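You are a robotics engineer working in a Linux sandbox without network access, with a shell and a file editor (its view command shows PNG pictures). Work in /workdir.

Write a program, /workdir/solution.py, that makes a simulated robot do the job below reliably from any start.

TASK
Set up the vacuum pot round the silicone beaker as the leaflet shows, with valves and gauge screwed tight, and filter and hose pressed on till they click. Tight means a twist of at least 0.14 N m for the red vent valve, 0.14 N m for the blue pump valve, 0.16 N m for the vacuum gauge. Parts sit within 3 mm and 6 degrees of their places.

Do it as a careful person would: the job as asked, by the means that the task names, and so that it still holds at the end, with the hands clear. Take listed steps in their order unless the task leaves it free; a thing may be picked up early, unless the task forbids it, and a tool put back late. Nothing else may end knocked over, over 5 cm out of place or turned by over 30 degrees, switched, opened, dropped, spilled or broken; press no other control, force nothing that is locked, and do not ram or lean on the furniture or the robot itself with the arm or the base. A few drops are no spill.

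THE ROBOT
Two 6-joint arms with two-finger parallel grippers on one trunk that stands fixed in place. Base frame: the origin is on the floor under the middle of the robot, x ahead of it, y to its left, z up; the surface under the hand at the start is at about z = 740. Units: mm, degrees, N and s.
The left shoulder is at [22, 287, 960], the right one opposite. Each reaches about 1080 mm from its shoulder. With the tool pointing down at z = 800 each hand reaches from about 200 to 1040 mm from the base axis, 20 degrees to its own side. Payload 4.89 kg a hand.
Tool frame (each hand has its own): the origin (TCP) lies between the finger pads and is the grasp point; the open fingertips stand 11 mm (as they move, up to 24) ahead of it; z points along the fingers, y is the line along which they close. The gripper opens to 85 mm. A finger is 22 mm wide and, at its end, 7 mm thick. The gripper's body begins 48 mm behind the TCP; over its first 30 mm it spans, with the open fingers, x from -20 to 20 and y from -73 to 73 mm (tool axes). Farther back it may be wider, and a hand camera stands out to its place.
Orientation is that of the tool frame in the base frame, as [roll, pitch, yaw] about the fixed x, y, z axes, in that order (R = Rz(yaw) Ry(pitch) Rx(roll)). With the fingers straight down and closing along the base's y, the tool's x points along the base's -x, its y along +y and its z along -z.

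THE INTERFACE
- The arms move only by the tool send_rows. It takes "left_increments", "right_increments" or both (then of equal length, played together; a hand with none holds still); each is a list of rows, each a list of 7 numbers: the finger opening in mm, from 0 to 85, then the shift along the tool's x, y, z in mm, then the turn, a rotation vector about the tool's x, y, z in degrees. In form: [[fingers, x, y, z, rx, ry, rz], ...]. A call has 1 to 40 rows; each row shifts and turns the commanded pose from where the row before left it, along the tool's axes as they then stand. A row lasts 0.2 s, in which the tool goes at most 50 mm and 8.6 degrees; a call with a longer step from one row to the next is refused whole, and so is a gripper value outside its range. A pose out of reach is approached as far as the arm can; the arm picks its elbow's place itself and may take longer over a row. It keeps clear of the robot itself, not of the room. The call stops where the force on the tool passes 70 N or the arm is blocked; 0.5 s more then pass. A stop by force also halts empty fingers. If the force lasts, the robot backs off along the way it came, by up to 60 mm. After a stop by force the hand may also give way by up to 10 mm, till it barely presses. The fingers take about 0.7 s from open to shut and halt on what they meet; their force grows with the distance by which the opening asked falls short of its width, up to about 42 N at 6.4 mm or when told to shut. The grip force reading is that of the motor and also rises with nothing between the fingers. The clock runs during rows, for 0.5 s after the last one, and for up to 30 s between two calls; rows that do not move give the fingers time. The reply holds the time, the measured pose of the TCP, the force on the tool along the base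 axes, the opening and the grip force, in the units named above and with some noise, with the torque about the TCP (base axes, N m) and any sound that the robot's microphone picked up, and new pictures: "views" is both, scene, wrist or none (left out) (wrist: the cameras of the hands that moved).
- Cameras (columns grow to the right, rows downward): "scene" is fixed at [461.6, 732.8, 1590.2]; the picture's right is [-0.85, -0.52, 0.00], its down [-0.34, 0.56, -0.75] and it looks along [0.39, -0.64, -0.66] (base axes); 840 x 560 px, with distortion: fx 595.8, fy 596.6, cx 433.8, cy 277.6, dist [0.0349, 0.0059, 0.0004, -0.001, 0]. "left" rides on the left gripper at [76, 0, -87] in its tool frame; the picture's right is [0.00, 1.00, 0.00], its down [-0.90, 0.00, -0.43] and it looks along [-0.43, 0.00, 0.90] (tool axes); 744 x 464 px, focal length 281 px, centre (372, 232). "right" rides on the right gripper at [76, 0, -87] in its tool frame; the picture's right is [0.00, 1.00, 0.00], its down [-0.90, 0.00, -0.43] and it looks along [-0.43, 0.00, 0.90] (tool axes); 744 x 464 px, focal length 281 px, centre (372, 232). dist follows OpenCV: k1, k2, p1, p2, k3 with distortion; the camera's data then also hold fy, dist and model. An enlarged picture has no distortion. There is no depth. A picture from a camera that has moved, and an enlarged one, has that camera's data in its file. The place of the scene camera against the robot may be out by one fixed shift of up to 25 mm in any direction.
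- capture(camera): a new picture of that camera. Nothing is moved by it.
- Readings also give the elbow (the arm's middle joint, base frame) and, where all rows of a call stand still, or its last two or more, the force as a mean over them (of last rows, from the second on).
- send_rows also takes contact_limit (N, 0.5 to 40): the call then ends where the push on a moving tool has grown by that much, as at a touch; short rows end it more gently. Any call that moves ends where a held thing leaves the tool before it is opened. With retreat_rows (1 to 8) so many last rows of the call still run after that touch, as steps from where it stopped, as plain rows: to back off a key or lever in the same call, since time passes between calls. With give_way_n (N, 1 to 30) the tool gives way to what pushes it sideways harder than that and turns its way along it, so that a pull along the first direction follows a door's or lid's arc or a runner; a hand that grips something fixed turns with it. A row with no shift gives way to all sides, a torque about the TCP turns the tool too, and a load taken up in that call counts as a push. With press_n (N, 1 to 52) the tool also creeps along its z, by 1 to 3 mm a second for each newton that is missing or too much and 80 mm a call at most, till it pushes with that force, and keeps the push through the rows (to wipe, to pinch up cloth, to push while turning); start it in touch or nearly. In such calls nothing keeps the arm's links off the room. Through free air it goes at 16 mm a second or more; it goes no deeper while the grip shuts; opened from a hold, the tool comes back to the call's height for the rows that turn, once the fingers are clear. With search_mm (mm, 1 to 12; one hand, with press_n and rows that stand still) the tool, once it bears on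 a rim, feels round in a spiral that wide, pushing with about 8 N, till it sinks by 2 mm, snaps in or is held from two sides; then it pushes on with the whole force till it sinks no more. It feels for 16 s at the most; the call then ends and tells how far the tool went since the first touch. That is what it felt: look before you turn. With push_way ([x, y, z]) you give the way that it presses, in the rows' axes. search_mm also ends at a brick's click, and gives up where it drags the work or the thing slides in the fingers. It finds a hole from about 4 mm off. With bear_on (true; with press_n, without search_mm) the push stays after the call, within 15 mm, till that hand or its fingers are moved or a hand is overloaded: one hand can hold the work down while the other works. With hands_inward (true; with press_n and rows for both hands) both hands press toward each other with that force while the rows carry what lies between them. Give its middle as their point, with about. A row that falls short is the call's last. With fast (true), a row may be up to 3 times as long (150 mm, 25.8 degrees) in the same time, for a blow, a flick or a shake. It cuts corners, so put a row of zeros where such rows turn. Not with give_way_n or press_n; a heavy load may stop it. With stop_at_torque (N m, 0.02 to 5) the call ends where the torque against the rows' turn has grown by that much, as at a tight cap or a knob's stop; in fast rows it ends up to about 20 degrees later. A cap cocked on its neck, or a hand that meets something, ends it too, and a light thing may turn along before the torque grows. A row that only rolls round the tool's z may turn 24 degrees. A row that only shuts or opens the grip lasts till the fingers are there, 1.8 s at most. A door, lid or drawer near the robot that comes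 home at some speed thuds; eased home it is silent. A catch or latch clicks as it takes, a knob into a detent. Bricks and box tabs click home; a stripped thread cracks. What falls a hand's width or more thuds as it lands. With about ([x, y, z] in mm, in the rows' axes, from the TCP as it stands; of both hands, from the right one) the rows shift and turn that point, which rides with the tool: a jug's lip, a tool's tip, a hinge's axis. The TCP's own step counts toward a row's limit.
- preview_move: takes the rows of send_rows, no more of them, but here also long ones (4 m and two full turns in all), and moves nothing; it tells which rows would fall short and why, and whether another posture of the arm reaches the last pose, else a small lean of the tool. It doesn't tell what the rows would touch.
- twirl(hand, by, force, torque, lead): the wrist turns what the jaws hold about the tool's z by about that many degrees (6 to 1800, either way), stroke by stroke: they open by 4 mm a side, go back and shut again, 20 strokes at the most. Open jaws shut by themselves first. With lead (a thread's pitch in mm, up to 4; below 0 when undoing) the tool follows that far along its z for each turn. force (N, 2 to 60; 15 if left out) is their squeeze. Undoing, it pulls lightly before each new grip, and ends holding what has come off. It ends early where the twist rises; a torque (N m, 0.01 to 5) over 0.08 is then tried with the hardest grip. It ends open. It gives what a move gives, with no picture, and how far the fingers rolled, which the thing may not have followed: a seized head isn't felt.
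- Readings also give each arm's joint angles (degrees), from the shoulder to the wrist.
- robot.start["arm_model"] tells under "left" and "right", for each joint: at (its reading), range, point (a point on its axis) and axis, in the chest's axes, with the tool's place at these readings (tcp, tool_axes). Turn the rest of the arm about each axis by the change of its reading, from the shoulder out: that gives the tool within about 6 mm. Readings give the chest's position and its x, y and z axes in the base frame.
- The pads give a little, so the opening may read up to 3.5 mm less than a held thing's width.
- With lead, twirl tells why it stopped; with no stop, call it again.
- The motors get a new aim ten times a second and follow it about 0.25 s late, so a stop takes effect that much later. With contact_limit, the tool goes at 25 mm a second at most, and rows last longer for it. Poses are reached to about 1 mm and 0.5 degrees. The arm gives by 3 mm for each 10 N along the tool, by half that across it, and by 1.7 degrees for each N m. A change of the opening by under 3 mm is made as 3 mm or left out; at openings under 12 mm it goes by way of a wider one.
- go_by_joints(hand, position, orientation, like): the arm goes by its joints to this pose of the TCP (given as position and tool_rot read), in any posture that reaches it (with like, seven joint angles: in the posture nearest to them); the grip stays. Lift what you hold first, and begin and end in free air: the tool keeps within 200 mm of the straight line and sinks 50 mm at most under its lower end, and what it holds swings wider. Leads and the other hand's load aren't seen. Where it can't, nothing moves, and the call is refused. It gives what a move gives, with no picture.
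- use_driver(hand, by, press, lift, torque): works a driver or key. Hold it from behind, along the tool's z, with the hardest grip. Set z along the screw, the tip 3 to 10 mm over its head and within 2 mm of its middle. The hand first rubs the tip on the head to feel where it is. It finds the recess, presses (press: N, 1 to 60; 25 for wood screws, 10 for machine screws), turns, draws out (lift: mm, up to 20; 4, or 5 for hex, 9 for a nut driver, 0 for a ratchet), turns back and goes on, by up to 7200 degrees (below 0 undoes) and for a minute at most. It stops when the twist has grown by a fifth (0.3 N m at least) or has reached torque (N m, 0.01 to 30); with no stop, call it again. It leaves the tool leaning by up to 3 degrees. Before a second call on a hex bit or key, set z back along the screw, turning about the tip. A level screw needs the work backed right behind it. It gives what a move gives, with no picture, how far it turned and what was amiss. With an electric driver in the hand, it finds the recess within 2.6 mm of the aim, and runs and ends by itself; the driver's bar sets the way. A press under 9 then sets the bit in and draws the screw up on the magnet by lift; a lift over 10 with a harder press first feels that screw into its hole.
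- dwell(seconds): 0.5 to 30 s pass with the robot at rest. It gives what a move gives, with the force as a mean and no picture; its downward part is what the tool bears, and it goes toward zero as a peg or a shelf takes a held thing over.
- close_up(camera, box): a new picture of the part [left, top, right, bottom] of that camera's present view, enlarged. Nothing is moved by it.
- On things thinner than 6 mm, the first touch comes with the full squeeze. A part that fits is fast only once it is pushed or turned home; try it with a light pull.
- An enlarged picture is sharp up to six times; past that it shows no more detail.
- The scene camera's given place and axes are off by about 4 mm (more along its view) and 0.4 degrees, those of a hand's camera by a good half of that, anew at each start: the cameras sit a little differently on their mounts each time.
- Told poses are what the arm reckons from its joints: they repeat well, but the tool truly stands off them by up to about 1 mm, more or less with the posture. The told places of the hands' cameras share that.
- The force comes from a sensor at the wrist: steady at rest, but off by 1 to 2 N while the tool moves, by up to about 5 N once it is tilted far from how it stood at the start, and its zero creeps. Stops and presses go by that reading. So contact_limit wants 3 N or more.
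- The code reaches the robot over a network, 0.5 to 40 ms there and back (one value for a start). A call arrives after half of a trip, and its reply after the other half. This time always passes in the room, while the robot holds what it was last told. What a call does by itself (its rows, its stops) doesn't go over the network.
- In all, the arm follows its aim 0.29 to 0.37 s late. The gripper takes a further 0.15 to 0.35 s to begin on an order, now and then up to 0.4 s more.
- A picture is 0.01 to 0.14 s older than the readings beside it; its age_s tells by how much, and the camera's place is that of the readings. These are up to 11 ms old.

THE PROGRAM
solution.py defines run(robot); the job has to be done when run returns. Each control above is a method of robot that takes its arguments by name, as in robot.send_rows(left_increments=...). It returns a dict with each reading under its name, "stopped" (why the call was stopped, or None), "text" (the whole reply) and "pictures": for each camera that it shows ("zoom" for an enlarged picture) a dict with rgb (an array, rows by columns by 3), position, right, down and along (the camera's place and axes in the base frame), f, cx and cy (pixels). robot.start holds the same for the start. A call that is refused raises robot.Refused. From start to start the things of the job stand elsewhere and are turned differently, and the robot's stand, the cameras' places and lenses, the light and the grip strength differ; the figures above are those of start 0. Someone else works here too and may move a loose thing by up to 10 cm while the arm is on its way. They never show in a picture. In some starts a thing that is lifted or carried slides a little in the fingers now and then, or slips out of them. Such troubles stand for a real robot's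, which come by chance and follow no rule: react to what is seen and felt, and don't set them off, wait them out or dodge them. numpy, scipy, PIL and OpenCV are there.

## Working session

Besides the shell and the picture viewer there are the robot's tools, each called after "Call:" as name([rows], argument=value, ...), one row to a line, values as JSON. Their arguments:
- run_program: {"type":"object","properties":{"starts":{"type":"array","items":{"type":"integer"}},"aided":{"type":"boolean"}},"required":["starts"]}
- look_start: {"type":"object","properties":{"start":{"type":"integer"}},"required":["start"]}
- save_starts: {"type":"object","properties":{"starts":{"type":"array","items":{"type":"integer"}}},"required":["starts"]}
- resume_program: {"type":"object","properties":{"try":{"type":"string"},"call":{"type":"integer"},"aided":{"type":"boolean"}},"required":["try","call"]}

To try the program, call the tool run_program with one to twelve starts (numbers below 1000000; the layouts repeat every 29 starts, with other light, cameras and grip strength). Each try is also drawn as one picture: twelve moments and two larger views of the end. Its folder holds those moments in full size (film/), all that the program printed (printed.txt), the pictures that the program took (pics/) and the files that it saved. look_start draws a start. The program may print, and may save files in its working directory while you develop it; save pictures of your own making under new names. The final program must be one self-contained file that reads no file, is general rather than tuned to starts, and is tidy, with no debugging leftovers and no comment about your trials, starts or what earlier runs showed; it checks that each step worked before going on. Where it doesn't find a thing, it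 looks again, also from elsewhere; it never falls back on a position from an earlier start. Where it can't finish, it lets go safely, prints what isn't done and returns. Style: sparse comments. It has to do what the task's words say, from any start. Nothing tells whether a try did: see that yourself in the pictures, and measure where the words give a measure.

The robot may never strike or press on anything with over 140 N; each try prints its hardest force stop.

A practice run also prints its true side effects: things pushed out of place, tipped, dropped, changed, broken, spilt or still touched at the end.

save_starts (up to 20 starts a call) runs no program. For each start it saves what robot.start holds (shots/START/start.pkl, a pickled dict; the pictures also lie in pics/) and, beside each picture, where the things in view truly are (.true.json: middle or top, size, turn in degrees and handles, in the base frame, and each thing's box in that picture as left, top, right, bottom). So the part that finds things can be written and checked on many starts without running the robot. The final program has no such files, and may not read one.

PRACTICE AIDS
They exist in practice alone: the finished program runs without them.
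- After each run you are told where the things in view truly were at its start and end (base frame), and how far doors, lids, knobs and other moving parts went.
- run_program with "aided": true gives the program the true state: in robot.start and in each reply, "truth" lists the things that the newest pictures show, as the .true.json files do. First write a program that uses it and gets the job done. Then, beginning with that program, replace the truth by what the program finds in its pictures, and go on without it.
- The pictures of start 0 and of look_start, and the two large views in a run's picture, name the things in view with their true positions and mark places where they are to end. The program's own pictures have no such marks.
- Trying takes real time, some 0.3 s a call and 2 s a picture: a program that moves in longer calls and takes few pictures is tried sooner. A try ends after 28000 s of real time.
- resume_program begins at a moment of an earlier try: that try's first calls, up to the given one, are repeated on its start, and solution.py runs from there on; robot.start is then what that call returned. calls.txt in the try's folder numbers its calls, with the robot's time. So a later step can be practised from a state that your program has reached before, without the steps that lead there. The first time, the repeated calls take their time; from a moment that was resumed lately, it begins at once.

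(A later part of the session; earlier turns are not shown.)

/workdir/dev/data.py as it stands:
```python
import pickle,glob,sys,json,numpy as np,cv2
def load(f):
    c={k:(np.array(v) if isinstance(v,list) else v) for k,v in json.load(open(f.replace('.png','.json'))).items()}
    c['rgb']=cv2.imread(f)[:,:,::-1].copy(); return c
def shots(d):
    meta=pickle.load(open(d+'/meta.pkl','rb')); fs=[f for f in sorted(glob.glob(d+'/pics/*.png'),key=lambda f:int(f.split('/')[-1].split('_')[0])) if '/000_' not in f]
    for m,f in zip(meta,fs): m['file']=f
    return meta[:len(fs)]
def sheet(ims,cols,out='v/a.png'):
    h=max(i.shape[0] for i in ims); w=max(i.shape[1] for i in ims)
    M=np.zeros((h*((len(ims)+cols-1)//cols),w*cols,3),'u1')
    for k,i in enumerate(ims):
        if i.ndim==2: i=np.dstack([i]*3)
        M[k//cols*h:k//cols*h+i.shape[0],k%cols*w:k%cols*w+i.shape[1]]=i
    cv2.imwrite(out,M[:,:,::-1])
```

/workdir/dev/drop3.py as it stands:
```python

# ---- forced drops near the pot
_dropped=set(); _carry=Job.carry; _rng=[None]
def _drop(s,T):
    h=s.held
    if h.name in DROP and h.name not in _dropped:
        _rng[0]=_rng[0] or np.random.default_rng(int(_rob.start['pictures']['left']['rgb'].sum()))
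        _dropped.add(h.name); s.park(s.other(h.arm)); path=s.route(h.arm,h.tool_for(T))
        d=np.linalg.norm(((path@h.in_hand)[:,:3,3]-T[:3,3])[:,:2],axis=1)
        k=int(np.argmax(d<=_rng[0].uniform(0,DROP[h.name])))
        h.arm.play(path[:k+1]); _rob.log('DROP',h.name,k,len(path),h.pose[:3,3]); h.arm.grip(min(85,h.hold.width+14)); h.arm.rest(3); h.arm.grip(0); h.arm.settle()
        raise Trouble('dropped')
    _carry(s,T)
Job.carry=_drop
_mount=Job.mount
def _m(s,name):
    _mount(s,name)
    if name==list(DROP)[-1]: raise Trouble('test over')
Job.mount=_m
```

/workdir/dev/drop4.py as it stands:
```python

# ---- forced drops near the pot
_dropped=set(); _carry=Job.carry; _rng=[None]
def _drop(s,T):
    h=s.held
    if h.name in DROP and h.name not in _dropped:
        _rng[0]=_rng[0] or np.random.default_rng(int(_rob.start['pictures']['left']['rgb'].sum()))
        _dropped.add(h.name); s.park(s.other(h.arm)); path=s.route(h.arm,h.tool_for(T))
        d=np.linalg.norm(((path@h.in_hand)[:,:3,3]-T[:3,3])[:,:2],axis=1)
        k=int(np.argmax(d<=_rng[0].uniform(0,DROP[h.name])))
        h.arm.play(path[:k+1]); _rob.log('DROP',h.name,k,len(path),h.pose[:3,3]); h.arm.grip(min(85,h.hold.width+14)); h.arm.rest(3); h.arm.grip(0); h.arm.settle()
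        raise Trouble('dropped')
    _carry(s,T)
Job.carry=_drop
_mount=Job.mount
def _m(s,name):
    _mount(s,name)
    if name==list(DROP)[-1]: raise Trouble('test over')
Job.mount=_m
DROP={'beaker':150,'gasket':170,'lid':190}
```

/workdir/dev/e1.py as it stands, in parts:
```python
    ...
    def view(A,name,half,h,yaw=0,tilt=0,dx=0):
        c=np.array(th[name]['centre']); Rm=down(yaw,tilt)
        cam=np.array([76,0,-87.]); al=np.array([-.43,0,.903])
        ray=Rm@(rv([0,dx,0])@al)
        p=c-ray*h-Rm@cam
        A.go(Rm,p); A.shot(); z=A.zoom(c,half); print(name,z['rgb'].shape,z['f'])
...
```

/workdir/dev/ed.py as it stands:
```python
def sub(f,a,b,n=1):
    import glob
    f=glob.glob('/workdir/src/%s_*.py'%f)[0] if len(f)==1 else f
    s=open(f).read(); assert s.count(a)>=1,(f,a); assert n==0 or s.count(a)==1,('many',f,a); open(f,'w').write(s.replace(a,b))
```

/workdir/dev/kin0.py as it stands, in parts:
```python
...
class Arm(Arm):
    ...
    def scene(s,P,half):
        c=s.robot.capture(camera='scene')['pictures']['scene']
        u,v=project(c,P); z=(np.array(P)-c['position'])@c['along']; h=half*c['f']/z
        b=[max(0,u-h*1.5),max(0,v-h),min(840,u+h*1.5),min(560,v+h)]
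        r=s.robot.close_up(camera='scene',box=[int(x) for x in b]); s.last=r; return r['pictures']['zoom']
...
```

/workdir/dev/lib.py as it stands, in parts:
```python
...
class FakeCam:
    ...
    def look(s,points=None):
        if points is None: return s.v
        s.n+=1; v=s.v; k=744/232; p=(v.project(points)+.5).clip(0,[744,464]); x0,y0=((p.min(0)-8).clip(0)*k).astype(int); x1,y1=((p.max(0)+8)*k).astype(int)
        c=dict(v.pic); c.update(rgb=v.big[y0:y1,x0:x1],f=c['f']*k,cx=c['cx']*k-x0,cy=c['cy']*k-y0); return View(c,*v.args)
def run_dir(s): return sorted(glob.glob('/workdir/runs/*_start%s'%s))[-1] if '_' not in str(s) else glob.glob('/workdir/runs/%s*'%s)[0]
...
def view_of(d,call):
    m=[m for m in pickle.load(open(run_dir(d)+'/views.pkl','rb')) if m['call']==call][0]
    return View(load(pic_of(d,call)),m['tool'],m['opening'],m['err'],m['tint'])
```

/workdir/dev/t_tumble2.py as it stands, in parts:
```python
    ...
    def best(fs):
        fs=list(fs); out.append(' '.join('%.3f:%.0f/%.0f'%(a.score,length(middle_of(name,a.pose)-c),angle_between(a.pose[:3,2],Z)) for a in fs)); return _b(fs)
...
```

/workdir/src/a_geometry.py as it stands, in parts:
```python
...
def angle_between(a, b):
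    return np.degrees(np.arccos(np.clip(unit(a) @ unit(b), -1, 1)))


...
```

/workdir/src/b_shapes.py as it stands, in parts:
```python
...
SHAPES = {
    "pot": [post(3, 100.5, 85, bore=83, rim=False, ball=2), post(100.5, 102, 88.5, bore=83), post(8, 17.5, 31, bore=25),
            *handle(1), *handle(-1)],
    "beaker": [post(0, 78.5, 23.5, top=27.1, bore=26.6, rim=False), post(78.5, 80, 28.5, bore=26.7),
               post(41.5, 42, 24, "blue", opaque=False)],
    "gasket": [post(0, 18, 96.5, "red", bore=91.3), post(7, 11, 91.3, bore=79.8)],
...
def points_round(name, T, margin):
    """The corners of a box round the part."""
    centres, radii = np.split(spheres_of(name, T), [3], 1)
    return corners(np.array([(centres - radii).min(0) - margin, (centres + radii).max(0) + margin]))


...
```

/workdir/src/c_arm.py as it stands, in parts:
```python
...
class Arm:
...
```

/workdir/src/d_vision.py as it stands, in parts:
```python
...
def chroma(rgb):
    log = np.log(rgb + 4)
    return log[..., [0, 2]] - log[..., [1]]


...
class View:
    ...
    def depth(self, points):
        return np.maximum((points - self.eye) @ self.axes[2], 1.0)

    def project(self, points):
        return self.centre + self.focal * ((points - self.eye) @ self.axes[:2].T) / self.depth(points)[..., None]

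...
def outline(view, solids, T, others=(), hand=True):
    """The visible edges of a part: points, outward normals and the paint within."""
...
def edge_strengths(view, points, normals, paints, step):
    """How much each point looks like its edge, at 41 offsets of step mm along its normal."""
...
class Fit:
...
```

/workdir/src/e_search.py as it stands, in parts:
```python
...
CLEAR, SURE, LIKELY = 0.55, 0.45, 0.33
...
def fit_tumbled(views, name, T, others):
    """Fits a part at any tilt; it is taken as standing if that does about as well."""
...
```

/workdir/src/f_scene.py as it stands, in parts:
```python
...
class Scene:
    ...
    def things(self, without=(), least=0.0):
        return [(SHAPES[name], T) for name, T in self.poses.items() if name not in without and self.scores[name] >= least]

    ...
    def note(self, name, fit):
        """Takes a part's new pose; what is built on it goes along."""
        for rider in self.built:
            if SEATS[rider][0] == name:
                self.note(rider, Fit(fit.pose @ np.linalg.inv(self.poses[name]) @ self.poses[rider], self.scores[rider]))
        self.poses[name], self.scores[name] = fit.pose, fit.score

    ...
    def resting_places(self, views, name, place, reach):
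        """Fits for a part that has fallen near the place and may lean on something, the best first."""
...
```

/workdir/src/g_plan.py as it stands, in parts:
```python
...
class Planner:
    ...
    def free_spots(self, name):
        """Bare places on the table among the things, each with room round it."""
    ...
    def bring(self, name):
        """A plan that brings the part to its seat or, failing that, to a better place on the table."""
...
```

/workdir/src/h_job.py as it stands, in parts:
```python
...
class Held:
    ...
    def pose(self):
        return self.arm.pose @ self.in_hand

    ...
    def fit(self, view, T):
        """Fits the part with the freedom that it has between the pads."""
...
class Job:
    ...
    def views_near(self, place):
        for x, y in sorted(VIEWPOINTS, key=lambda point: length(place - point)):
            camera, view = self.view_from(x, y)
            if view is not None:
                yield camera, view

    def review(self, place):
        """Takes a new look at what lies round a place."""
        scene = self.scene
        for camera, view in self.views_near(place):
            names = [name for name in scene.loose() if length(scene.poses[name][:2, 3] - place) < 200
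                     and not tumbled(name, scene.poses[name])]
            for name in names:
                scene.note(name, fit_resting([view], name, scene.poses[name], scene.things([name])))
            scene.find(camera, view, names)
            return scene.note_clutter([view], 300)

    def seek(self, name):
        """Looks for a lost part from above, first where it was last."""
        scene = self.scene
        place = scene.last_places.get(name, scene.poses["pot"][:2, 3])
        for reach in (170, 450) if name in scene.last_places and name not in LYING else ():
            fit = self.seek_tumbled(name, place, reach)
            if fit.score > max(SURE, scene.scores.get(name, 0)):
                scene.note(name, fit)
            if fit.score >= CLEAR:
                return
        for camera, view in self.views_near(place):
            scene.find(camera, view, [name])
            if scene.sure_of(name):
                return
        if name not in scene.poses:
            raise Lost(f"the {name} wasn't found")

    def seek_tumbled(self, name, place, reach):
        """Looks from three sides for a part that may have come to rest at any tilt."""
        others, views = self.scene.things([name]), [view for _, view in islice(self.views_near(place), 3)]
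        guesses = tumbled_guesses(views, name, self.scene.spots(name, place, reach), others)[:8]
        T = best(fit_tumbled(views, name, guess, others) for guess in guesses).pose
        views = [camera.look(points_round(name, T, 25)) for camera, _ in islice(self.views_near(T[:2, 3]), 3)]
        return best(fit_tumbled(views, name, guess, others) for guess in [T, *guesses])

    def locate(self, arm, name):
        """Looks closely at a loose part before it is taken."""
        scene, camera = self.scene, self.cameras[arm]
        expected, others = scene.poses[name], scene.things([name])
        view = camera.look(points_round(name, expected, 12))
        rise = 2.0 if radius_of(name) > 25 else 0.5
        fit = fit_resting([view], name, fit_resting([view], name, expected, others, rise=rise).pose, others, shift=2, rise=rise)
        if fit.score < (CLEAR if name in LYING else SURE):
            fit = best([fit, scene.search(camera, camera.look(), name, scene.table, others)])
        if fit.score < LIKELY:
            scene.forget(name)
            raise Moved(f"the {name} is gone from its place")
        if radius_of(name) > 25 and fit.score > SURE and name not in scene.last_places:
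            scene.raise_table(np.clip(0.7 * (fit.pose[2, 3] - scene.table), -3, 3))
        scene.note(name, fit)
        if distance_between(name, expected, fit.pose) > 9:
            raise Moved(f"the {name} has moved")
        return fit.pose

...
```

View /workdir/v/a.png

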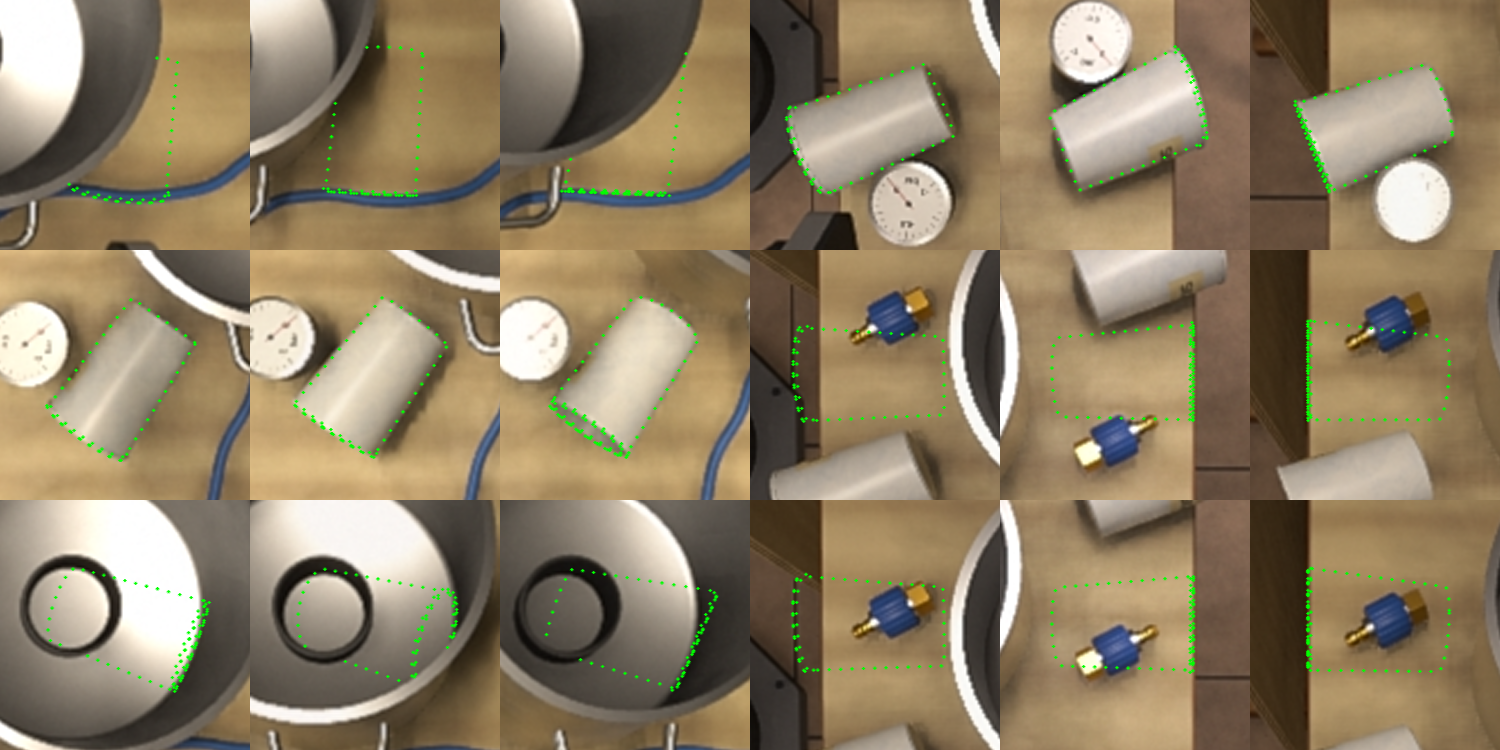

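```bash
cd /workdir && cat > dev/t_tint.py <<'EOF'
from lib import *
def table_tint(view):
    colours = chroma(view.rgb[20:300, 170:570]).reshape(-1, 2)
    tint = np.median(colours[colours[:, 1] < np.quantile(colours[:, 1], 0.3)], 0)
    for _ in range(3):
        tint = np.median(colours[np.hypot(*((colours - tint) / [0.08, 0.15]).T) < 1], 0)
    return tint, (np.hypot(*((colours - tint) / [0.08, 0.15]).T) < 1).mean()
n=0
for f in sorted(glob.glob('runs/0[34]*/views.pkl')):
    d=f.split('/')[1]; ms=pickle.load(open(f,'rb'))
    if ms[0]['tint'] is not None or ms[0]['call']>12: continue
    out=[]
    for m in ms:
        if m['tint'] is None:
            old=[k['tint'] for k in ms if k['arm']==m['arm'] and k['tint'] is not None]
            if not old: continue
            t,s=table_tint(view_of(d,m['call'])); n+=1
            if abs(t-old[0]).max()>.03 or s<.3: print(d,m['arm'],old[0],t,'%.2f'%s)
print(n)
EOF
python dev/t_tint.py
```

```text
Traceback (most recent call last):
  File "/workdir/dev/t_tint.py", line 15, in <module>
    old=[k['tint'] for k in ms if k['arm']==m['arm'] and k['tint'] is not None]
                                  ~^^^^^^^
KeyError: 'arm'
```

```bash
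cd /workdir && sed -i "s/    if ms\[0\]\['tint'\] is not None/    if 'arm' not in ms[0] or ms[0]['tint'] is not None/" dev/t_tint.py && python dev/t_tint.py
```

```text
036_start100 right [ 0.11 -0.27] [ 0.15 -0.34] 0.58
036_start87 left [ 0.18 -0.37] [ 0.26 -0.56] 0.14
036_start87 right [ 0.16 -0.32] [ 0.19 -0.37] 0.54
036_start96 right [ 0.26 -0.41] [ 0.28 -0.46] 0.55
039_start102 right [ 0.13 -0.3 ] [ 0.15 -0.35] 0.57
039_start106 right [ 0.2  -0.35] [ 0.22 -0.38] 0.59
039_start107 left [ 0.18 -0.34] [ 0.27 -0.54] 0.15
039_start107 right [ 0.14 -0.28] [ 0.17 -0.35] 0.55
040_start116 left [ 0.17 -0.32] [ 0.26 -0.52] 0.14
040_start116 right [ 0.17 -0.32] [ 0.19 -0.36] 0.55
040_start118 left [ 0.2  -0.33] [ 0.3  -0.54] 0.14
040_start118 right [ 0.17 -0.29] [ 0.19 -0.33] 0.56
040_start119 left [ 0.21 -0.36] [ 0.3  -0.55] 0.14
040_start120 right [ 0.14 -0.29] [ 0.16 -0.33] 0.59
040_start125 left [ 0.23 -0.4 ] [ 0.32 -0.62] 0.14
041_start145 left [ 0.2 -0.4] [ 0.29 -0.61] 0.14
041_start145 right [ 0.21 -0.43] [ 0.23 -0.47] 0.55
041_start147 right [ 0.15 -0.29] [ 0.16 -0.32] 0.56
041_start148 left [ 0.22 -0.35] [ 0.31 -0.55] 0.14
041_start149 right [ 0.15 -0.32] [ 0.17 -0.37] 0.56
041_start151 right [ 0.16 -0.32] [ 0.17 -0.35] 0.58
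042_start153 left [ 0.2  -0.38] [ 0.29 -0.59] 0.14
042_start154 left [ 0.19 -0.35] [ 0.28 -0.55] 0.14
042_start154 right [ 0.15 -0.32] [ 0.18 -0.35] 0.56
042_start157 right [ 0.13 -0.27] [ 0.15 -0.3 ] 0.57
042_start158 right [ 0.19 -0.4 ] [ 0.23 -0.46] 0.58
042_start159 right [ 0.19 -0.35] [ 0.22 -0.39] 0.59
042_start160 right [ 0.21 -0.36] [ 0.23 -0.4 ] 0.59
042_start162 right [ 0.18 -0.32] [ 0.2  -0.36] 0.57
042_start164 right [ 0.19 -0.34] [ 0.21 -0.38] 0.56
043_start165 left [ 0.23 -0.41] [ 0.31 -0.63] 0.14
043_start165 right [ 0.16 -0.33] [ 0.2  -0.42] 0.54
043_start166 left [ 0.19 -0.3 ] [ 0.28 -0.5 ] 0.14
043_start166 right [ 0.11 -0.22] [ 0.21 -0.37] 0.49
043_start168 right [ 0.14 -0.32] [ 0.16 -0.35] 0.59
043_start170 left [ 0.13 -0.38] [ 0.21 -0.57] 0.15
043_start170 right [ 0.17 -0.37] [ 0.19 -0.41] 0.56
043_start171 left [ 0.21 -0.33] [ 0.3  -0.52] 0.14
043_start171 right [ 0.15 -0.27] [ 0.18 -0.31] 0.53
100
```

```bash
cd /workdir && python - <<'EOF'
import sys,re; sys.path.insert(0,'dev')
from ed import sub
sub('d','''def painted(''','''def commonest_chroma(rgb):
    colours = chroma(rgb[::8, ::8]).reshape(-1, 2)
    alike = np.linalg.norm((colours[:, None] - colours) / [0.04, 0.07], axis=2) < 1
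    return np.median(colours[alike[alike.sum(1).argmax()]], 0)


def painted(''')
sub('d','np.median(chroma(self.look().rgb[20:240, 260:500]).reshape(-1, 2), 0)','commonest_chroma(self.look().rgb[20:300, 210:530])')
EOF
cat > dev/t_tint.py <<'EOF'
from lib import *
n=0
for f in sorted(glob.glob('runs/0[34]*/views.pkl')):
    d=f.split('/')[1]; ms=pickle.load(open(f,'rb'))
    if 'arm' not in ms[0] or ms[0]['tint'] is not None or ms[0]['call']>12: continue
    out=[]
    for m in ms:
        if m['tint'] is None:
            old=[k['tint'] for k in ms if k['arm']==m['arm'] and k['tint'] is not None]
            if not old: continue
            rgb=view_of(d,m['call']).rgb[20:300,210:530]; t=commonest_chroma(rgb); n+=1
            c=chroma(rgb[::8,::8]).reshape(-1,2); al=np.linalg.norm((c[:,None]-c)/[.04,.07],axis=2)<1; far=np.linalg.norm((c-t)/[.04,.07],axis=1)>2.5
            out.append('%s %s %.2f/%.2f'%(m['arm'][0],t-old[0],al.mean(1).max(),al.mean(1)[far].max()))
    print(d,*out)
EOF
python dev/t_tint.py
```

```text
036_start100 l [ 0.   -0.01] 0.69/0.10 r [ 0.03 -0.07] 0.53/0.23
036_start87 l [ 0.01 -0.01] 0.63/0.10 r [ 0.02 -0.05] 0.41/0.21
036_start90 l [ 0.01 -0.01] 0.64/0.10 r [ 0.02 -0.02] 0.46/0.20
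036_start96 l [ 0.01 -0.02] 0.61/0.09 r [ 0.02 -0.05] 0.42/0.20
039_start102 l [ 0.01 -0.02] 0.67/0.10 r [ 0.02 -0.05] 0.50/0.21
039_start103 l [ 0.01 -0.02] 0.55/0.11 r [ 0.01 -0.02] 0.49/0.17
039_start104 l [ 0.01 -0.02] 0.67/0.10 r [ 0.02 -0.03] 0.55/0.22
039_start105 l [ 0.01 -0.01] 0.64/0.10 r [ 0.02 -0.02] 0.53/0.25
039_start106 l [ 0.01 -0.01] 0.67/0.10 r [ 0.02 -0.04] 0.50/0.20
039_start107 l [ 0.   -0.01] 0.64/0.10 r [ 0.03 -0.07] 0.44/0.25
040_start116 l [ 0.01 -0.01] 0.63/0.11 r [ 0.02 -0.04] 0.45/0.24
040_start117 l [ 0.01 -0.02] 0.70/0.10 r [ 0.01 -0.01] 0.53/0.25
040_start118 l [ 0.01 -0.02] 0.61/0.10 r [ 0.02 -0.04] 0.46/0.22
040_start119 l [ 0.   -0.01] 0.63/0.10 r [ 0.02 -0.02] 0.42/0.18
040_start120 l [ 0.01 -0.02] 0.67/0.11 r [ 0.02 -0.04] 0.51/0.23
040_start121 l [ 0.01 -0.01] 0.70/0.11 r [ 0.01 -0.01] 0.57/0.25
040_start122 l [ 0.01 -0.01] 0.67/0.10 r [ 0.01 -0.03] 0.50/0.22
040_start123 l [ 0.   -0.01] 0.70/0.10 r [ 0.01 -0.01] 0.53/0.18
040_start124 l [ 0.01 -0.03] 0.54/0.10 r [ 0.01 -0.03] 0.43/0.25
040_start125 l [ 0.01 -0.01] 0.63/0.10 r [ 0.02 -0.03] 0.47/0.20
040_start126 l [ 0.01 -0.02] 0.54/0.11 r [ 0.01 -0.01] 0.55/0.20
040_start127 l [ 0.01 -0.01] 0.70/0.09 r [ 0.01 -0.01] 0.54/0.19
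041_start145 l [ 0.   -0.01] 0.62/0.10 r [ 0.02 -0.03] 0.43/0.20
041_start146 l [ 0.01 -0.01] 0.70/0.10 r [ 0.01 -0.01] 0.57/0.25
041_start147 l [ 0.01 -0.01] 0.64/0.11 r [ 0.01 -0.03] 0.49/0.27
041_start148 l [ 0.   -0.01] 0.64/0.10 r [ 0.02 -0.02] 0.47/0.21
041_start149 l [ 0.01 -0.02] 0.70/0.11 r [ 0.02 -0.05] 0.51/0.23
041_start150 l [ 0.01 -0.01] 0.70/0.11 r [ 0.01 -0.01] 0.57/0.24
041_start151 l [ 0.01 -0.01] 0.67/0.10 r [ 0.01 -0.03] 0.51/0.23
041_start152 l [ 0.01 -0.01] 0.70/0.10 r [ 0.01 -0.01] 0.55/0.20
042_start153 l [ 0.01 -0.01] 0.63/0.10 r [ 0.02 -0.02] 0.44/0.22
042_start154 l [ 0.01 -0.01] 0.63/0.10 r [ 0.02 -0.03] 0.48/0.23
042_start155 l [ 0.   -0.01] 0.58/0.12 r [ 0.01 -0.01] 0.51/0.18
042_start156 l [ 0.01 -0.01] 0.70/0.10 r [ 0.01 -0.01] 0.54/0.20
042_start157 l [ 0.01 -0.02] 0.60/0.11 r [ 0.01 -0.03] 0.46/0.25
042_start158 l [ 0.01 -0.02] 0.66/0.10 r [ 0.03 -0.06] 0.47/0.18
042_start159 l [ 0.01 -0.02] 0.63/0.10 r [ 0.02 -0.05] 0.47/0.20
042_start160 l [ 0.   -0.01] 0.65/0.10 r [ 0.02 -0.03] 0.53/0.20
042_start161 l [ 0.01 -0.03] 0.56/0.11 r [ 0.01 -0.02] 0.53/0.21
042_start162 l [ 0.01 -0.01] 0.70/0.10 r [ 0.02 -0.04] 0.53/0.20
042_start163 l [ 0.01 -0.01] 0.69/0.10 r [ 0.02 -0.03] 0.48/0.18
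042_start164 l [ 0.01 -0.02] 0.66/0.11 r [ 0.02 -0.04] 0.47/0.18
043_start165 l [ 0.   -0.01] 0.63/0.10 r [ 0.04 -0.08] 0.39/0.19
043_start166 l [ 0.01 -0.01] 0.64/0.10 r [ 0.09 -0.15] 0.37/0.24
043_start167 l [ 0.01 -0.01] 0.70/0.11 r [ 0.02 -0.01] 0.55/0.18
043_start168 l [ 0.01 -0.01] 0.66/0.09 r [ 0.02 -0.03] 0.53/0.25
043_start169 l [ 0.   -0.01] 0.69/0.10 r [ 0.02 -0.03] 0.57/0.25
043_start170 l [ 0.01 -0.01] 0.64/0.11 r [ 0.01 -0.03] 0.46/0.24
043_start171 l [ 0.01 -0.01] 0.63/0.11 r [ 0.03 -0.04] 0.43/0.24
043_start172 l [ 0.   -0.01] 0.65/0.11 r [ 0.02 -0.03] 0.50/0.25
```

```bash
cd /workdir && python - <<'EOF'
import sys,re; sys.path.insert(0,'dev')
from ed import sub
sub('d','''def commonest_chroma(rgb):
''','''def wood_chroma(rgb):
    """The commonest of the picture's warmer colours."""
''')
sub('d','''    return np.median(colours[alike[alike.sum(1).argmax()]], 0)''','''    counts = alike.sum(1) * (colours[:, 1] < np.quantile(colours[:, 1], 0.6))
    return np.median(colours[alike[counts.argmax()]], 0)''')
sub('d','commonest_chroma(self','wood_chroma(self')
sub('e','''def edge_match(view, field, solids, T, shifts):
    """How well the outline follows the edge field, for each shift from T."""
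    points, normals, _ = outline(view, solids, T, hand=False)
    if not len(points):
        return np.zeros(len(shifts))
    chosen = np.linspace(0, len(points), min(len(points), 48), endpoint=False, dtype=int)
''','''def shares(view, points):
    """Weights by which edges that crowd together in the picture count once."""
    places = view.project(points) * view.depth(points)[:, None] / view.focal
    return 1 / np.exp(-((places[:, None] - places) ** 2).sum(2) / 18).sum(1)


def edge_match(view, field, solids, T, shifts):
    """How well the outline follows the edge field, for each shift from T."""
    points, normals, _ = outline(view, solids, T, hand=False)
    if not len(points):
        return np.zeros(len(shifts))
    run = np.cumsum(shares(view, points))
    chosen = np.searchsorted(run, run[-1] * np.arange(0.5, 48) / 48)
''')
sub('e','''    return best([fit, Fit(level.pose, level.score + 0.01)])
''','''    return best([Fit(fit.pose, even_score(views, name, fit.pose, others)), Fit(level.pose, even_score(views, name, level.pose, others) + 0.01)])


def even_score(views, name, T, others):
    total, weight = 0.0, 0.0
    for view in views:
        points, normals, paints = outline(view, SHAPES[name], T, others)
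        if len(points):
            strengths = edge_strengths(view, points, normals, paints, max(0.3, 0.6 * view.depth(T[:3, 3]) / view.focal))
            total, weight = total + shares(view, points) @ strengths[:, 19:22].max(1), weight + shares(view, points).sum()
    return total / max(weight, 30)
''')
EOF
export OMP_NUM_THREADS=1; (python dev/t_tumble3.py 1 12 > v/t41.txt 2>&1 &) ; python dev/t_tumble3.py 0 12; sleep 20; cat v/t41.txt
```

```text
043_start165 gasket 102s rank [0, 1, 2] 0.63:1/24 0.63:1/24 0.63:1/24 0.53:8/32 0.53:2/30 0.47:6/21 0.47:2/17 0.47:5/38 0.46:2/28
043_start166 beaker 30s rank [0, 1, 2] 0.64:1/83 0.64:1/83 0.64:1/83 0.63:1/85 0.62:1/85 0.62:1/85 0.56:7/70 0.53:5/101 0.53:5/101
041_start145 beaker 27s rank [0, 4, 9] 0.73:4/0 0.73:4/0 0.73:4/0 0.73:5/0 0.73:5/0 0.72:4/0 0.72:5/0 0.72:4/0 0.72:5/0
041_start147 beaker 28s rank [0, 1, 3] 0.73:2/17 0.73:2/17 0.73:2/17 0.73:2/17 0.73:2/17 0.73:2/17 0.62:6/10 0.61:6/9 0.61:6/9
041_start149 beaker 28s rank [0, 1, 2] 0.72:1/33 0.71:1/33 0.71:1/33 0.71:1/33 0.71:1/33 0.58:5/30 0.57:6/26 0.53:9/21 0.53:11/23
041_start151 beaker 28s rank [0, 4, 7] 0.71:1/16 0.71:1/16 0.71:1/16 0.71:1/16 0.58:14/16 0.58:12/0 0.58:13/0 0.58:13/0 0.58:13/0
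043_start168 lid 91s rank [111, 274, 646] 0.57:2/60 0.56:2/60 0.35:233/70 0.35:127/41 0.33:126/56 0.32:120/47 0.31:123/34 0.31:120/42 0.30:120/49
043_start170 beaker 30s rank [0, 1, 2] 0.53:2/85 0.53:2/85 0.53:2/86 0.53:2/86 0.53:2/86 0.46:4/100 0.45:5/94 0.45:5/94 0.44:6/93
041_start146 beaker 28s rank [0, 1, 2] 0.73:1/63 0.73:1/63 0.73:1/63 0.73:1/63 0.73:1/63 0.73:1/63 0.73:1/63 0.73:1/63 0.66:5/125
041_start148 beaker 23s rank [0, 1, 2] 0.70:2/67 0.70:2/67 0.70:2/67 0.70:2/67 0.70:2/67 0.62:5/59 0.61:3/116 0.61:3/88 0.61:2/89
041_start150 beaker 24s rank [0, 1, 3] 0.64:2/59 0.64:2/59 0.64:2/59 0.64:2/59 0.58:8/124 0.51:13/47 0.50:13/47 0.49:4/77 0.49:3/78
041_start152 beaker 30s rank [0, 2, 3] 0.69:0/20 0.69:0/20 0.69:0/20 0.59:13/0 0.59:13/0 0.59:12/0 0.58:12/7 0.58:16/40 0.58:13/0
```

```bash
cd /workdir && cat > dev/t_noway.py <<'EOF'
from lib import *
class Rob: pass
for d in sys.argv[1:]:
    name,sd,F=pickle.load(open('v/places_%s.pkl'%d,'rb')); S=Scene(); S.__dict__.update(sd); S.note(name,Fit(F[0],.6))
    r=Rob(); r.start=pickle.load(open(run_dir(d)+'/start.pkl','rb')); arms=[Arm(r,'left'),Arm(r,'right')]; P=Planner(S,arms); t0=time.time(); T=S.poses[name]
    picks=P.picks(name,T); print(d,len(picks),[(p.arm.name,round(p.cost,1),p.grasp.hold.at,round(angle_between(p.grasp.tool[:3,2],-Z))) for p in picks[:6]],len(P.free_spots(name)))
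    try: p=P.bring(name)
    except Trouble as e: print(e); continue
    a=p.grasp.tool; b=p.goal@np.linalg.inv(T)@a
    print(d,name,'%.0f'%angle_between(T[:3,2],Z),'%.0fs'%(time.time()-t0),p.arm.name,'cost %.1f'%p.cost,p.final,p.grasp.hold,'lean %.0f -> %.0f'%(angle_between(a[:3,2],-Z),angle_between(b[:3,2],-Z)),p.goal[:3,3],'%.0f'%angle_between(p.goal[:3,2],Z),flush=True)
EOF
python dev/t_noway.py 043_start166 043_start170 043_start165 043_start168
```

```text
043_start166 119 [('right', np.float64(3.9), 64, 51), ('right', np.float64(4.3), 64, 51), ('right', np.float64(4.4), 76, 45), ('right', np.float64(4.4), 64, 41), ('left', np.float64(4.6), 64, 41), ('left', np.float64(4.6), 64, 41)] 1
043_start166 beaker 83 7s left cost 10.3 False Hold(at=64, floor=12, width=54.0, opening=61, squeeze=49.0) lean 41 -> 53 [858.   150.   877.23] 0
043_start170 27 [('right', np.float64(6.4), 76, 41), ('right', np.float64(6.4), 76, 41), ('right', np.float64(6.5), 76, 52), ('right', np.float64(6.5), 76, 52), ('right', np.float64(6.5), 76, 52), ('right', np.float64(6.5), 76, 52)] 7
043_start170 beaker 85 53s right cost 11.9 False Hold(at=76, floor=12, width=54.96, opening=61, squeeze=49.96) lean 41 -> 55 [ 674.   -164.    876.01] 0
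043_start165 48 [('left', np.float64(0.3), 11, 24), ('left', np.float64(0.3), 11, 24), ('left', np.float64(0.3), 11, 24), ('left', np.float64(0.3), 11, 24), ('left', np.float64(0.3), 11, 24), ('left', np.float64(0.3), 11, 24)] 1
043_start165 gasket 24 10s left cost 5.4 False Hold(at=11, floor=4, width=18, opening=36, squeeze=0.0) lean 24 -> 0 [932.   286.   878.39] 0
043_start168 55 [('left', np.float64(0.7), 27, 60), ('left', np.float64(0.7), 27, 60), ('left', np.float64(0.7), 27, 60), ('left', np.float64(0.7), 27, 60), ('left', np.float64(0.7), 27, 60), ('left', np.float64(0.7), 27, 60)] 5
043_start168 lid 60 7s left cost 5.8 False Hold(at=27, floor=18.5, width=31.4, opening=50, squeeze=0.0) lean 60 -> 0 [678.   296.   875.76] 0
```

```bash
cd /workdir && python - <<'EOF'
import sys,re; sys.path.insert(0,'dev')
from ed import sub
s=open('src/h_job.py').read()
a=s.index('        others, views = self.scene.things([name]), [view'); b=s.index('    def locate')
s=s[:a]+'''        scene = self.scene
        fits = scene.resting_places([view for _, view in islice(self.views_near(place), 3)], name, place, reach)
        if not fits or fits[0].score < LIKELY:
            return best([])
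        around = points_round(name, fits[0].pose, 25)
        views = [camera.look(around) for camera, _ in islice(self.views_near(fits[0].pose[:2, 3]), 3)]
        return best(fit_tumbled(views, name, fit.pose, scene.things([name])) for fit in fits[:4])

'''+s[b:]
open('src/h_job.py','w').write(s)
sub('h','''            if fit.score >= CLEAR:
                return
        for camera''','''            if fit.score > (SURE + CLEAR) / 2:
                return
        for camera''')
EOF
(cat dev/drop3.py; echo "DROP={'beaker':170,'gasket':170,'lid':190}") > dev/drop4.py; ./mk.sh x dev/drop4.py
```

```text
2092 solution.py
```

Call:
run_program(starts=[165,166,168,170,173,174,175,176], aided=true)

```text
start 165: the program ran to its end; ended at 694 s after 308 calls; force stops 0; side effects: none; picture: runs/044_start165/film.png
truly, at the start (base frame, mm): vacuum pot middle [783.0, 33.0, 929.0], turned -87.0 degrees; silicone beaker middle [630.0, 100.0, 918.0], turned 32.0 degrees; rubber gasket middle [936.0, 279.0, 887.0], turned -92.0 degrees; acrylic lid middle [683.0, 295.0, 899.0], turned 171.0 degrees; red vent valve middle [777.0, -177.0, 891.0], turned -137.0 degrees; blue pump valve middle [688.0, -210.0, 891.0], turned 73.0 degrees; vacuum gauge middle [862.0, -222.0, 897.0], turned 98.0 degrees; air filter middle [931.0, -215.0, 887.0], turned 3.0 degrees; blue hose coupler middle [714.0, -143.0, 887.0], turned 135.0 degrees
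truly, at the end (base frame, mm): vacuum pot middle [783.0, 33.0, 929.0], turned -87.0 degrees; silicone beaker middle [784.0, 33.0, 926.0], turned 37.0 degrees; rubber gasket middle [784.0, 32.0, 982.0], turned -132.0 degrees; acrylic lid middle [784.0, 32.0, 1005.0], turned -91.0 degrees; red vent valve middle [777.0, -177.0, 891.0], turned -137.0 degrees; blue pump valve middle [688.0, -210.0, 891.0], turned 73.0 degrees; vacuum gauge middle [862.0, -222.0, 897.0], turned 98.0 degrees; air filter middle [931.0, -215.0, 887.0], turned 3.0 degrees; blue hose coupler middle [714.0, -143.0, 887.0], turned 135.0 degrees
beaker: the beaker has moved
beaker: dropped
beaker: the beaker now lies where it is easier to take
gasket: dropped
gasket: the gasket now lies where it is easier to take
lid: dropped
lid: the lid now lies where it is easier to take
Stopped, as test over. Not done: red valve, blue valve, gauge, filter, coupler.

start 166: the program ran to its end; ended at 610 s after 291 calls; force stops 0; side effects: none; picture: runs/044_start166/film.png
truly, at the start (base frame, mm): vacuum pot middle [775.0, 30.0, 929.0], turned -90.0 degrees; silicone beaker middle [634.0, -18.0, 918.0], turned -86.0 degrees; rubber gasket middle [927.0, 286.0, 887.0], turned -90.0 degrees; acrylic lid middle [718.0, 272.0, 899.0], turned -176.0 degrees; red vent valve middle [791.0, -218.0, 891.0], turned -83.0 degrees; blue pump valve middle [634.0, 58.0, 891.0], turned 27.0 degrees; vacuum gauge middle [640.0, -92.0, 897.0], turned 174.0 degrees; air filter middle [718.0, -202.0, 887.0], turned -4.0 degrees; blue hose coupler middle [935.0, -69.0, 887.0], turned -102.0 degrees
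truly, at the end (base frame, mm): vacuum pot middle [775.0, 30.0, 929.0], turned -90.0 degrees; silicone beaker middle [776.0, 30.0, 926.0], turned -92.0 degrees; rubber gasket middle [776.0, 30.0, 982.0], turned -90.0 degrees; acrylic lid middle [776.0, 30.0, 1005.0], turned -91.0 degrees; red vent valve middle [791.0, -218.0, 891.0], turned -83.0 degrees; blue pump valve middle [634.0, 58.0, 891.0], turned 27.0 degrees; vacuum gauge middle [640.0, -92.0, 897.0], turned 174.0 degrees; air filter middle [718.0, -202.0, 887.0], turned -4.0 degrees; blue hose coupler middle [935.0, -69.0, 887.0], turned -89.0 degrees
beaker: dropped
gasket: dropped
gasket: the gasket now lies where it is easier to take
lid: dropped
Stopped, as test over. Not done: red valve, blue valve, gauge, filter, coupler.

start 168: the program ran to its end; ended at 578 s after 266 calls; force stops 0; side effects: none; picture: runs/044_start168/film.png
truly, at the start (base frame, mm): vacuum pot middle [759.0, 57.0, 929.0], turned -89.0 degrees; silicone beaker middle [613.0, 114.0, 918.0], turned 36.0 degrees; rubber gasket middle [890.0, 320.0, 887.0], turned -90.0 degrees; acrylic lid middle [661.0, 366.0, 899.0], turned -116.0 degrees; red vent valve middle [598.0, 14.0, 891.0], turned -32.0 degrees; blue pump valve middle [626.0, -66.0, 891.0], turned 119.0 degrees; vacuum gauge middle [978.0, -142.0, 897.0], turned 64.0 degrees; air filter middle [588.0, -200.0, 887.0], turned -90.0 degrees; blue hose coupler middle [674.0, -186.0, 889.0], turned 137.0 degrees; gauge block middle [809.0, -121.0, 885.0], turned -94.0 degrees
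truly, at the end (base frame, mm): vacuum pot middle [759.0, 57.0, 929.0], turned -89.0 degrees; silicone beaker middle [760.0, 57.0, 926.0], turned 40.0 degrees; rubber gasket middle [759.0, 56.0, 982.0], turned -136.0 degrees; acrylic lid middle [759.0, 57.0, 1005.0], turned -88.0 degrees; red vent valve middle [598.0, 14.0, 891.0], turned -32.0 degrees; blue pump valve middle [626.0, -66.0, 891.0], turned 119.0 degrees; vacuum gauge middle [978.0, -142.0, 897.0], turned 64.0 degrees; air filter middle [588.0, -200.0, 887.0], turned -90.0 degrees; blue hose coupler middle [674.0, -186.0, 889.0], turned 137.0 degrees
beaker: dropped
gasket: dropped
gasket: the gasket now lies where it is easier to take
lid: dropped
lid: the lid now lies where it is easier to take
Stopped, as test over. Not done: red valve, blue valve, gauge, filter, coupler.

start 170: the program ran to its end; ended at 1251 s after 594 calls; force stops 0; side effects: none; picture: runs/044_start170/film.png
truly, at the start (base frame, mm): vacuum pot middle [794.0, 27.0, 929.0], turned -86.0 degrees; silicone beaker middle [665.0, -166.0, 918.0], turned -100.0 degrees; rubber gasket middle [940.0, 270.0, 887.0], turned -90.0 degrees; acrylic lid middle [708.0, 340.0, 899.0], turned -100.0 degrees; red vent valve middle [954.0, -227.0, 891.0], turned -63.0 degrees; blue pump valve middle [646.0, 67.0, 891.0], turned 97.0 degrees; vacuum gauge middle [654.0, -75.0, 897.0], turned 84.0 degrees; air filter middle [839.0, -262.0, 887.0], turned -31.0 degrees; blue hose coupler middle [642.0, -246.0, 887.0], turned 165.0 degrees; gauge block middle [855.0, -170.0, 885.0], turned -90.0 degrees; blue vacuum hose middle [858.0, -110.0, 887.0]
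truly, at the end (base frame, mm): vacuum pot middle [794.0, 27.0, 929.0], turned -86.0 degrees; silicone beaker middle [793.0, 27.0, 926.0], turned 167.0 degrees; rubber gasket middle [794.0, 25.0, 982.0], turned -89.0 degrees; acrylic lid middle [728.0, 325.0, 899.0], turned 113.0 degrees; red vent valve middle [954.0, -227.0, 891.0], turned -63.0 degrees; blue pump valve middle [646.0, 67.0, 891.0], turned 97.0 degrees; vacuum gauge middle [654.0, -75.0, 897.0], turned 84.0 degrees; air filter middle [839.0, -262.0, 887.0], turned -31.0 degrees; blue hose coupler middle [642.0, -246.0, 887.0], turned 165.0 degrees
beaker: dropped
beaker: the beaker now lies where it is easier to take
gasket: dropped
gasket: the gasket now lies where it is easier to take
lid: dropped
lid: the lid wasn't found
lid: the lid wasn't found
lid: the lid wasn't found
Stopped, as the lid wasn't found. Not done: lid, red valve, blue valve, gauge, filter, coupler.

start 173: the program ran to its end; ended at 731 s after 310 calls; force stops 0; side effects: none; picture: runs/044_start173/film.png
truly, at the start (base frame, mm): vacuum pot middle [726.0, 23.0, 929.0], turned -92.0 degrees; silicone beaker middle [657.0, -166.0, 918.0], turned -91.0 degrees; rubber gasket middle [872.0, 329.0, 887.0], turned -91.0 degrees; acrylic lid middle [658.0, 314.0, 899.0], turned 178.0 degrees; red vent valve middle [583.0, -136.0, 891.0], turned -142.0 degrees; blue pump valve middle [590.0, 4.0, 891.0], turned 138.0 degrees; vacuum gauge middle [681.0, -255.0, 897.0], turned -154.0 degrees; air filter middle [788.0, -266.0, 887.0], turned -13.0 degrees; blue hose coupler middle [858.0, -259.0, 887.0], turned -164.0 degrees; gauge block middle [805.0, -170.0, 885.0], turned -90.0 degrees
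truly, at the end (base frame, mm): vacuum pot middle [726.0, 23.0, 929.0], turned -92.0 degrees; silicone beaker middle [726.0, 25.0, 926.0], turned -151.0 degrees; rubber gasket middle [727.0, 24.0, 982.0], turned -91.0 degrees; acrylic lid middle [727.0, 23.0, 1005.0], turned -91.0 degrees; red vent valve middle [583.0, -136.0, 891.0], turned -142.0 degrees; blue pump valve middle [590.0, 4.0, 891.0], turned 138.0 degrees; vacuum gauge middle [681.0, -255.0, 897.0], turned -154.0 degrees; air filter middle [788.0, -266.0, 887.0], turned -13.0 degrees; blue hose coupler middle [858.0, -259.0, 887.0], turned -164.0 degrees
beaker: dropped
beaker: the beaker now lies where it is easier to take
gasket: dropped
gasket: the gasket now lies where it is easier to take
lid: dropped
lid: the lid now lies where it is easier to take
Stopped, as test over. Not done: red valve, blue valve, gauge, filter, coupler.

start 174: the program ran to its end; ended at 735 s after 331 calls; force stops 0; side effects: none; picture: runs/044_start174/film.png
truly, at the start (base frame, mm): vacuum pot middle [787.0, 30.0, 929.0], turned -93.0 degrees; silicone beaker middle [634.0, 115.0, 918.0], turned 71.0 degrees; rubber gasket middle [940.0, 270.0, 887.0], turned -90.0 degrees; acrylic lid middle [713.0, 384.0, 899.0], turned -22.0 degrees; red vent valve middle [940.0, -144.0, 891.0], turned 129.0 degrees; blue pump valve middle [616.0, -77.0, 891.0], turned -62.0 degrees; vacuum gauge middle [893.0, -247.0, 897.0], turned 138.0 degrees; air filter middle [719.0, -234.0, 887.0], turned 106.0 degrees; blue hose coupler middle [766.0, -228.0, 886.0], turned 166.0 degrees
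truly, at the end (base frame, mm): vacuum pot middle [787.0, 30.0, 929.0], turned -93.0 degrees; silicone beaker middle [788.0, 30.0, 926.0], turned 56.0 degrees; rubber gasket middle [789.0, 30.0, 982.0], turned -142.0 degrees; acrylic lid middle [788.0, 30.0, 1005.0], turned -93.0 degrees; red vent valve middle [940.0, -144.0, 891.0], turned 129.0 degrees; blue pump valve middle [616.0, -77.0, 891.0], turned -62.0 degrees; vacuum gauge middle [893.0, -247.0, 897.0], turned 138.0 degrees; air filter middle [719.0, -234.0, 887.0], turned 106.0 degrees; blue hose coupler middle [766.0, -228.0, 886.0], turned 166.0 degrees
beaker: the beaker has left the fingers
beaker: dropped
gasket: dropped
gasket: the gasket now lies where it is easier to take
lid: dropped
lid: the lid now lies where it is easier to take
Stopped, as test over. Not done: red valve, blue valve, gauge, filter, coupler.

start 175: the program ran to its end; ended at 628 s after 298 calls; force stops 0; side effects: none; picture: runs/044_start175/film.png
truly, at the start (base frame, mm): vacuum pot middle [652.0, 29.0, 929.0], turned -94.0 degrees; silicone beaker middle [695.0, -183.0, 918.0], turned 8.0 degrees; rubber gasket middle [880.0, 325.0, 887.0], turned -91.0 degrees; acrylic lid middle [667.0, 313.0, 899.0], turned -97.0 degrees; red vent valve middle [735.0, -248.0, 891.0], turned 177.0 degrees; blue pump valve middle [598.0, -200.0, 891.0], turned 153.0 degrees; vacuum gauge middle [929.0, -165.0, 897.0], turned -57.0 degrees; air filter middle [872.0, -280.0, 887.0], turned -145.0 degrees; blue hose coupler middle [858.0, -42.0, 896.0], turned -10.0 degrees
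truly, at the end (base frame, mm): vacuum pot middle [652.0, 29.0, 929.0], turned -94.0 degrees; silicone beaker middle [653.0, 29.0, 926.0], turned 13.0 degrees; rubber gasket middle [652.0, 27.0, 982.0], turned -89.0 degrees; acrylic lid middle [651.0, 27.0, 1005.0], turned -93.0 degrees; red vent valve middle [735.0, -248.0, 891.0], turned 177.0 degrees; blue pump valve middle [598.0, -200.0, 891.0], turned 153.0 degrees; vacuum gauge middle [929.0, -165.0, 897.0], turned -57.0 degrees; air filter middle [872.0, -280.0, 887.0], turned -145.0 degrees; blue hose coupler middle [858.0, -42.0, 896.0], turned -10.0 degrees
beaker: dropped
gasket: the gasket has moved
gasket: dropped
gasket: the gasket now lies where it is easier to take
lid: dropped
lid: the lid now lies where it is easier to take
Stopped, as test over. Not done: red valve, blue valve, gauge, filter, coupler.

start 176: the program ran to its end; ended at 374 s after 192 calls; force stops 0; side effects: none; picture: runs/044_start176/film.png
truly, at the start (base frame, mm): vacuum pot middle [792.0, 34.0, 929.0], turned -90.0 degrees; silicone beaker middle [638.0, -177.0, 918.0], turned -96.0 degrees; rubber gasket middle [940.0, 270.0, 887.0], turned -90.0 degrees; acrylic lid middle [707.0, 338.0, 899.0], turned -145.0 degrees; red vent valve middle [712.0, -257.0, 891.0], turned -87.0 degrees; blue pump valve middle [978.0, -198.0, 891.0], turned 176.0 degrees; vacuum gauge middle [654.0, 24.0, 897.0], turned -105.0 degrees; air filter middle [633.0, -60.0, 887.0], turned -108.0 degrees; blue hose coupler middle [814.0, -261.0, 887.0], turned -135.0 degrees; gauge block middle [855.0, -170.0, 885.0], turned -90.0 degrees
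truly, at the end (base frame, mm): vacuum pot middle [793.0, 35.0, 929.0], turned -90.0 degrees; silicone beaker middle [759.0, -7.0, 926.0], turned -79.0 degrees; rubber gasket middle [940.0, 270.0, 887.0], turned -90.0 degrees; acrylic lid middle [707.0, 338.0, 899.0], turned -145.0 degrees; red vent valve middle [712.0, -257.0, 891.0], turned -87.0 degrees; blue pump valve middle [978.0, -198.0, 891.0], turned 176.0 degrees; vacuum gauge middle [654.0, 24.0, 897.0], turned -105.0 degrees; air filter middle [633.0, -60.0, 887.0], turned -108.0 degrees; blue hose coupler middle [814.0, -261.0, 887.0], turned -135.0 degrees
beaker: dropped
beaker: the grip on the beaker has the wrong width
beaker: the grip on the beaker has the wrong width
beaker: the grip on the beaker has the wrong width
beaker: the grip on the beaker has the wrong width
beaker: the grip on the beaker has the wrong width
beaker: the grip on the beaker has the wrong width
Stopped, as the grip on the beaker has the wrong width. Not done: beaker, gasket, lid, red valve, blue valve, gauge, filter, coupler.
```

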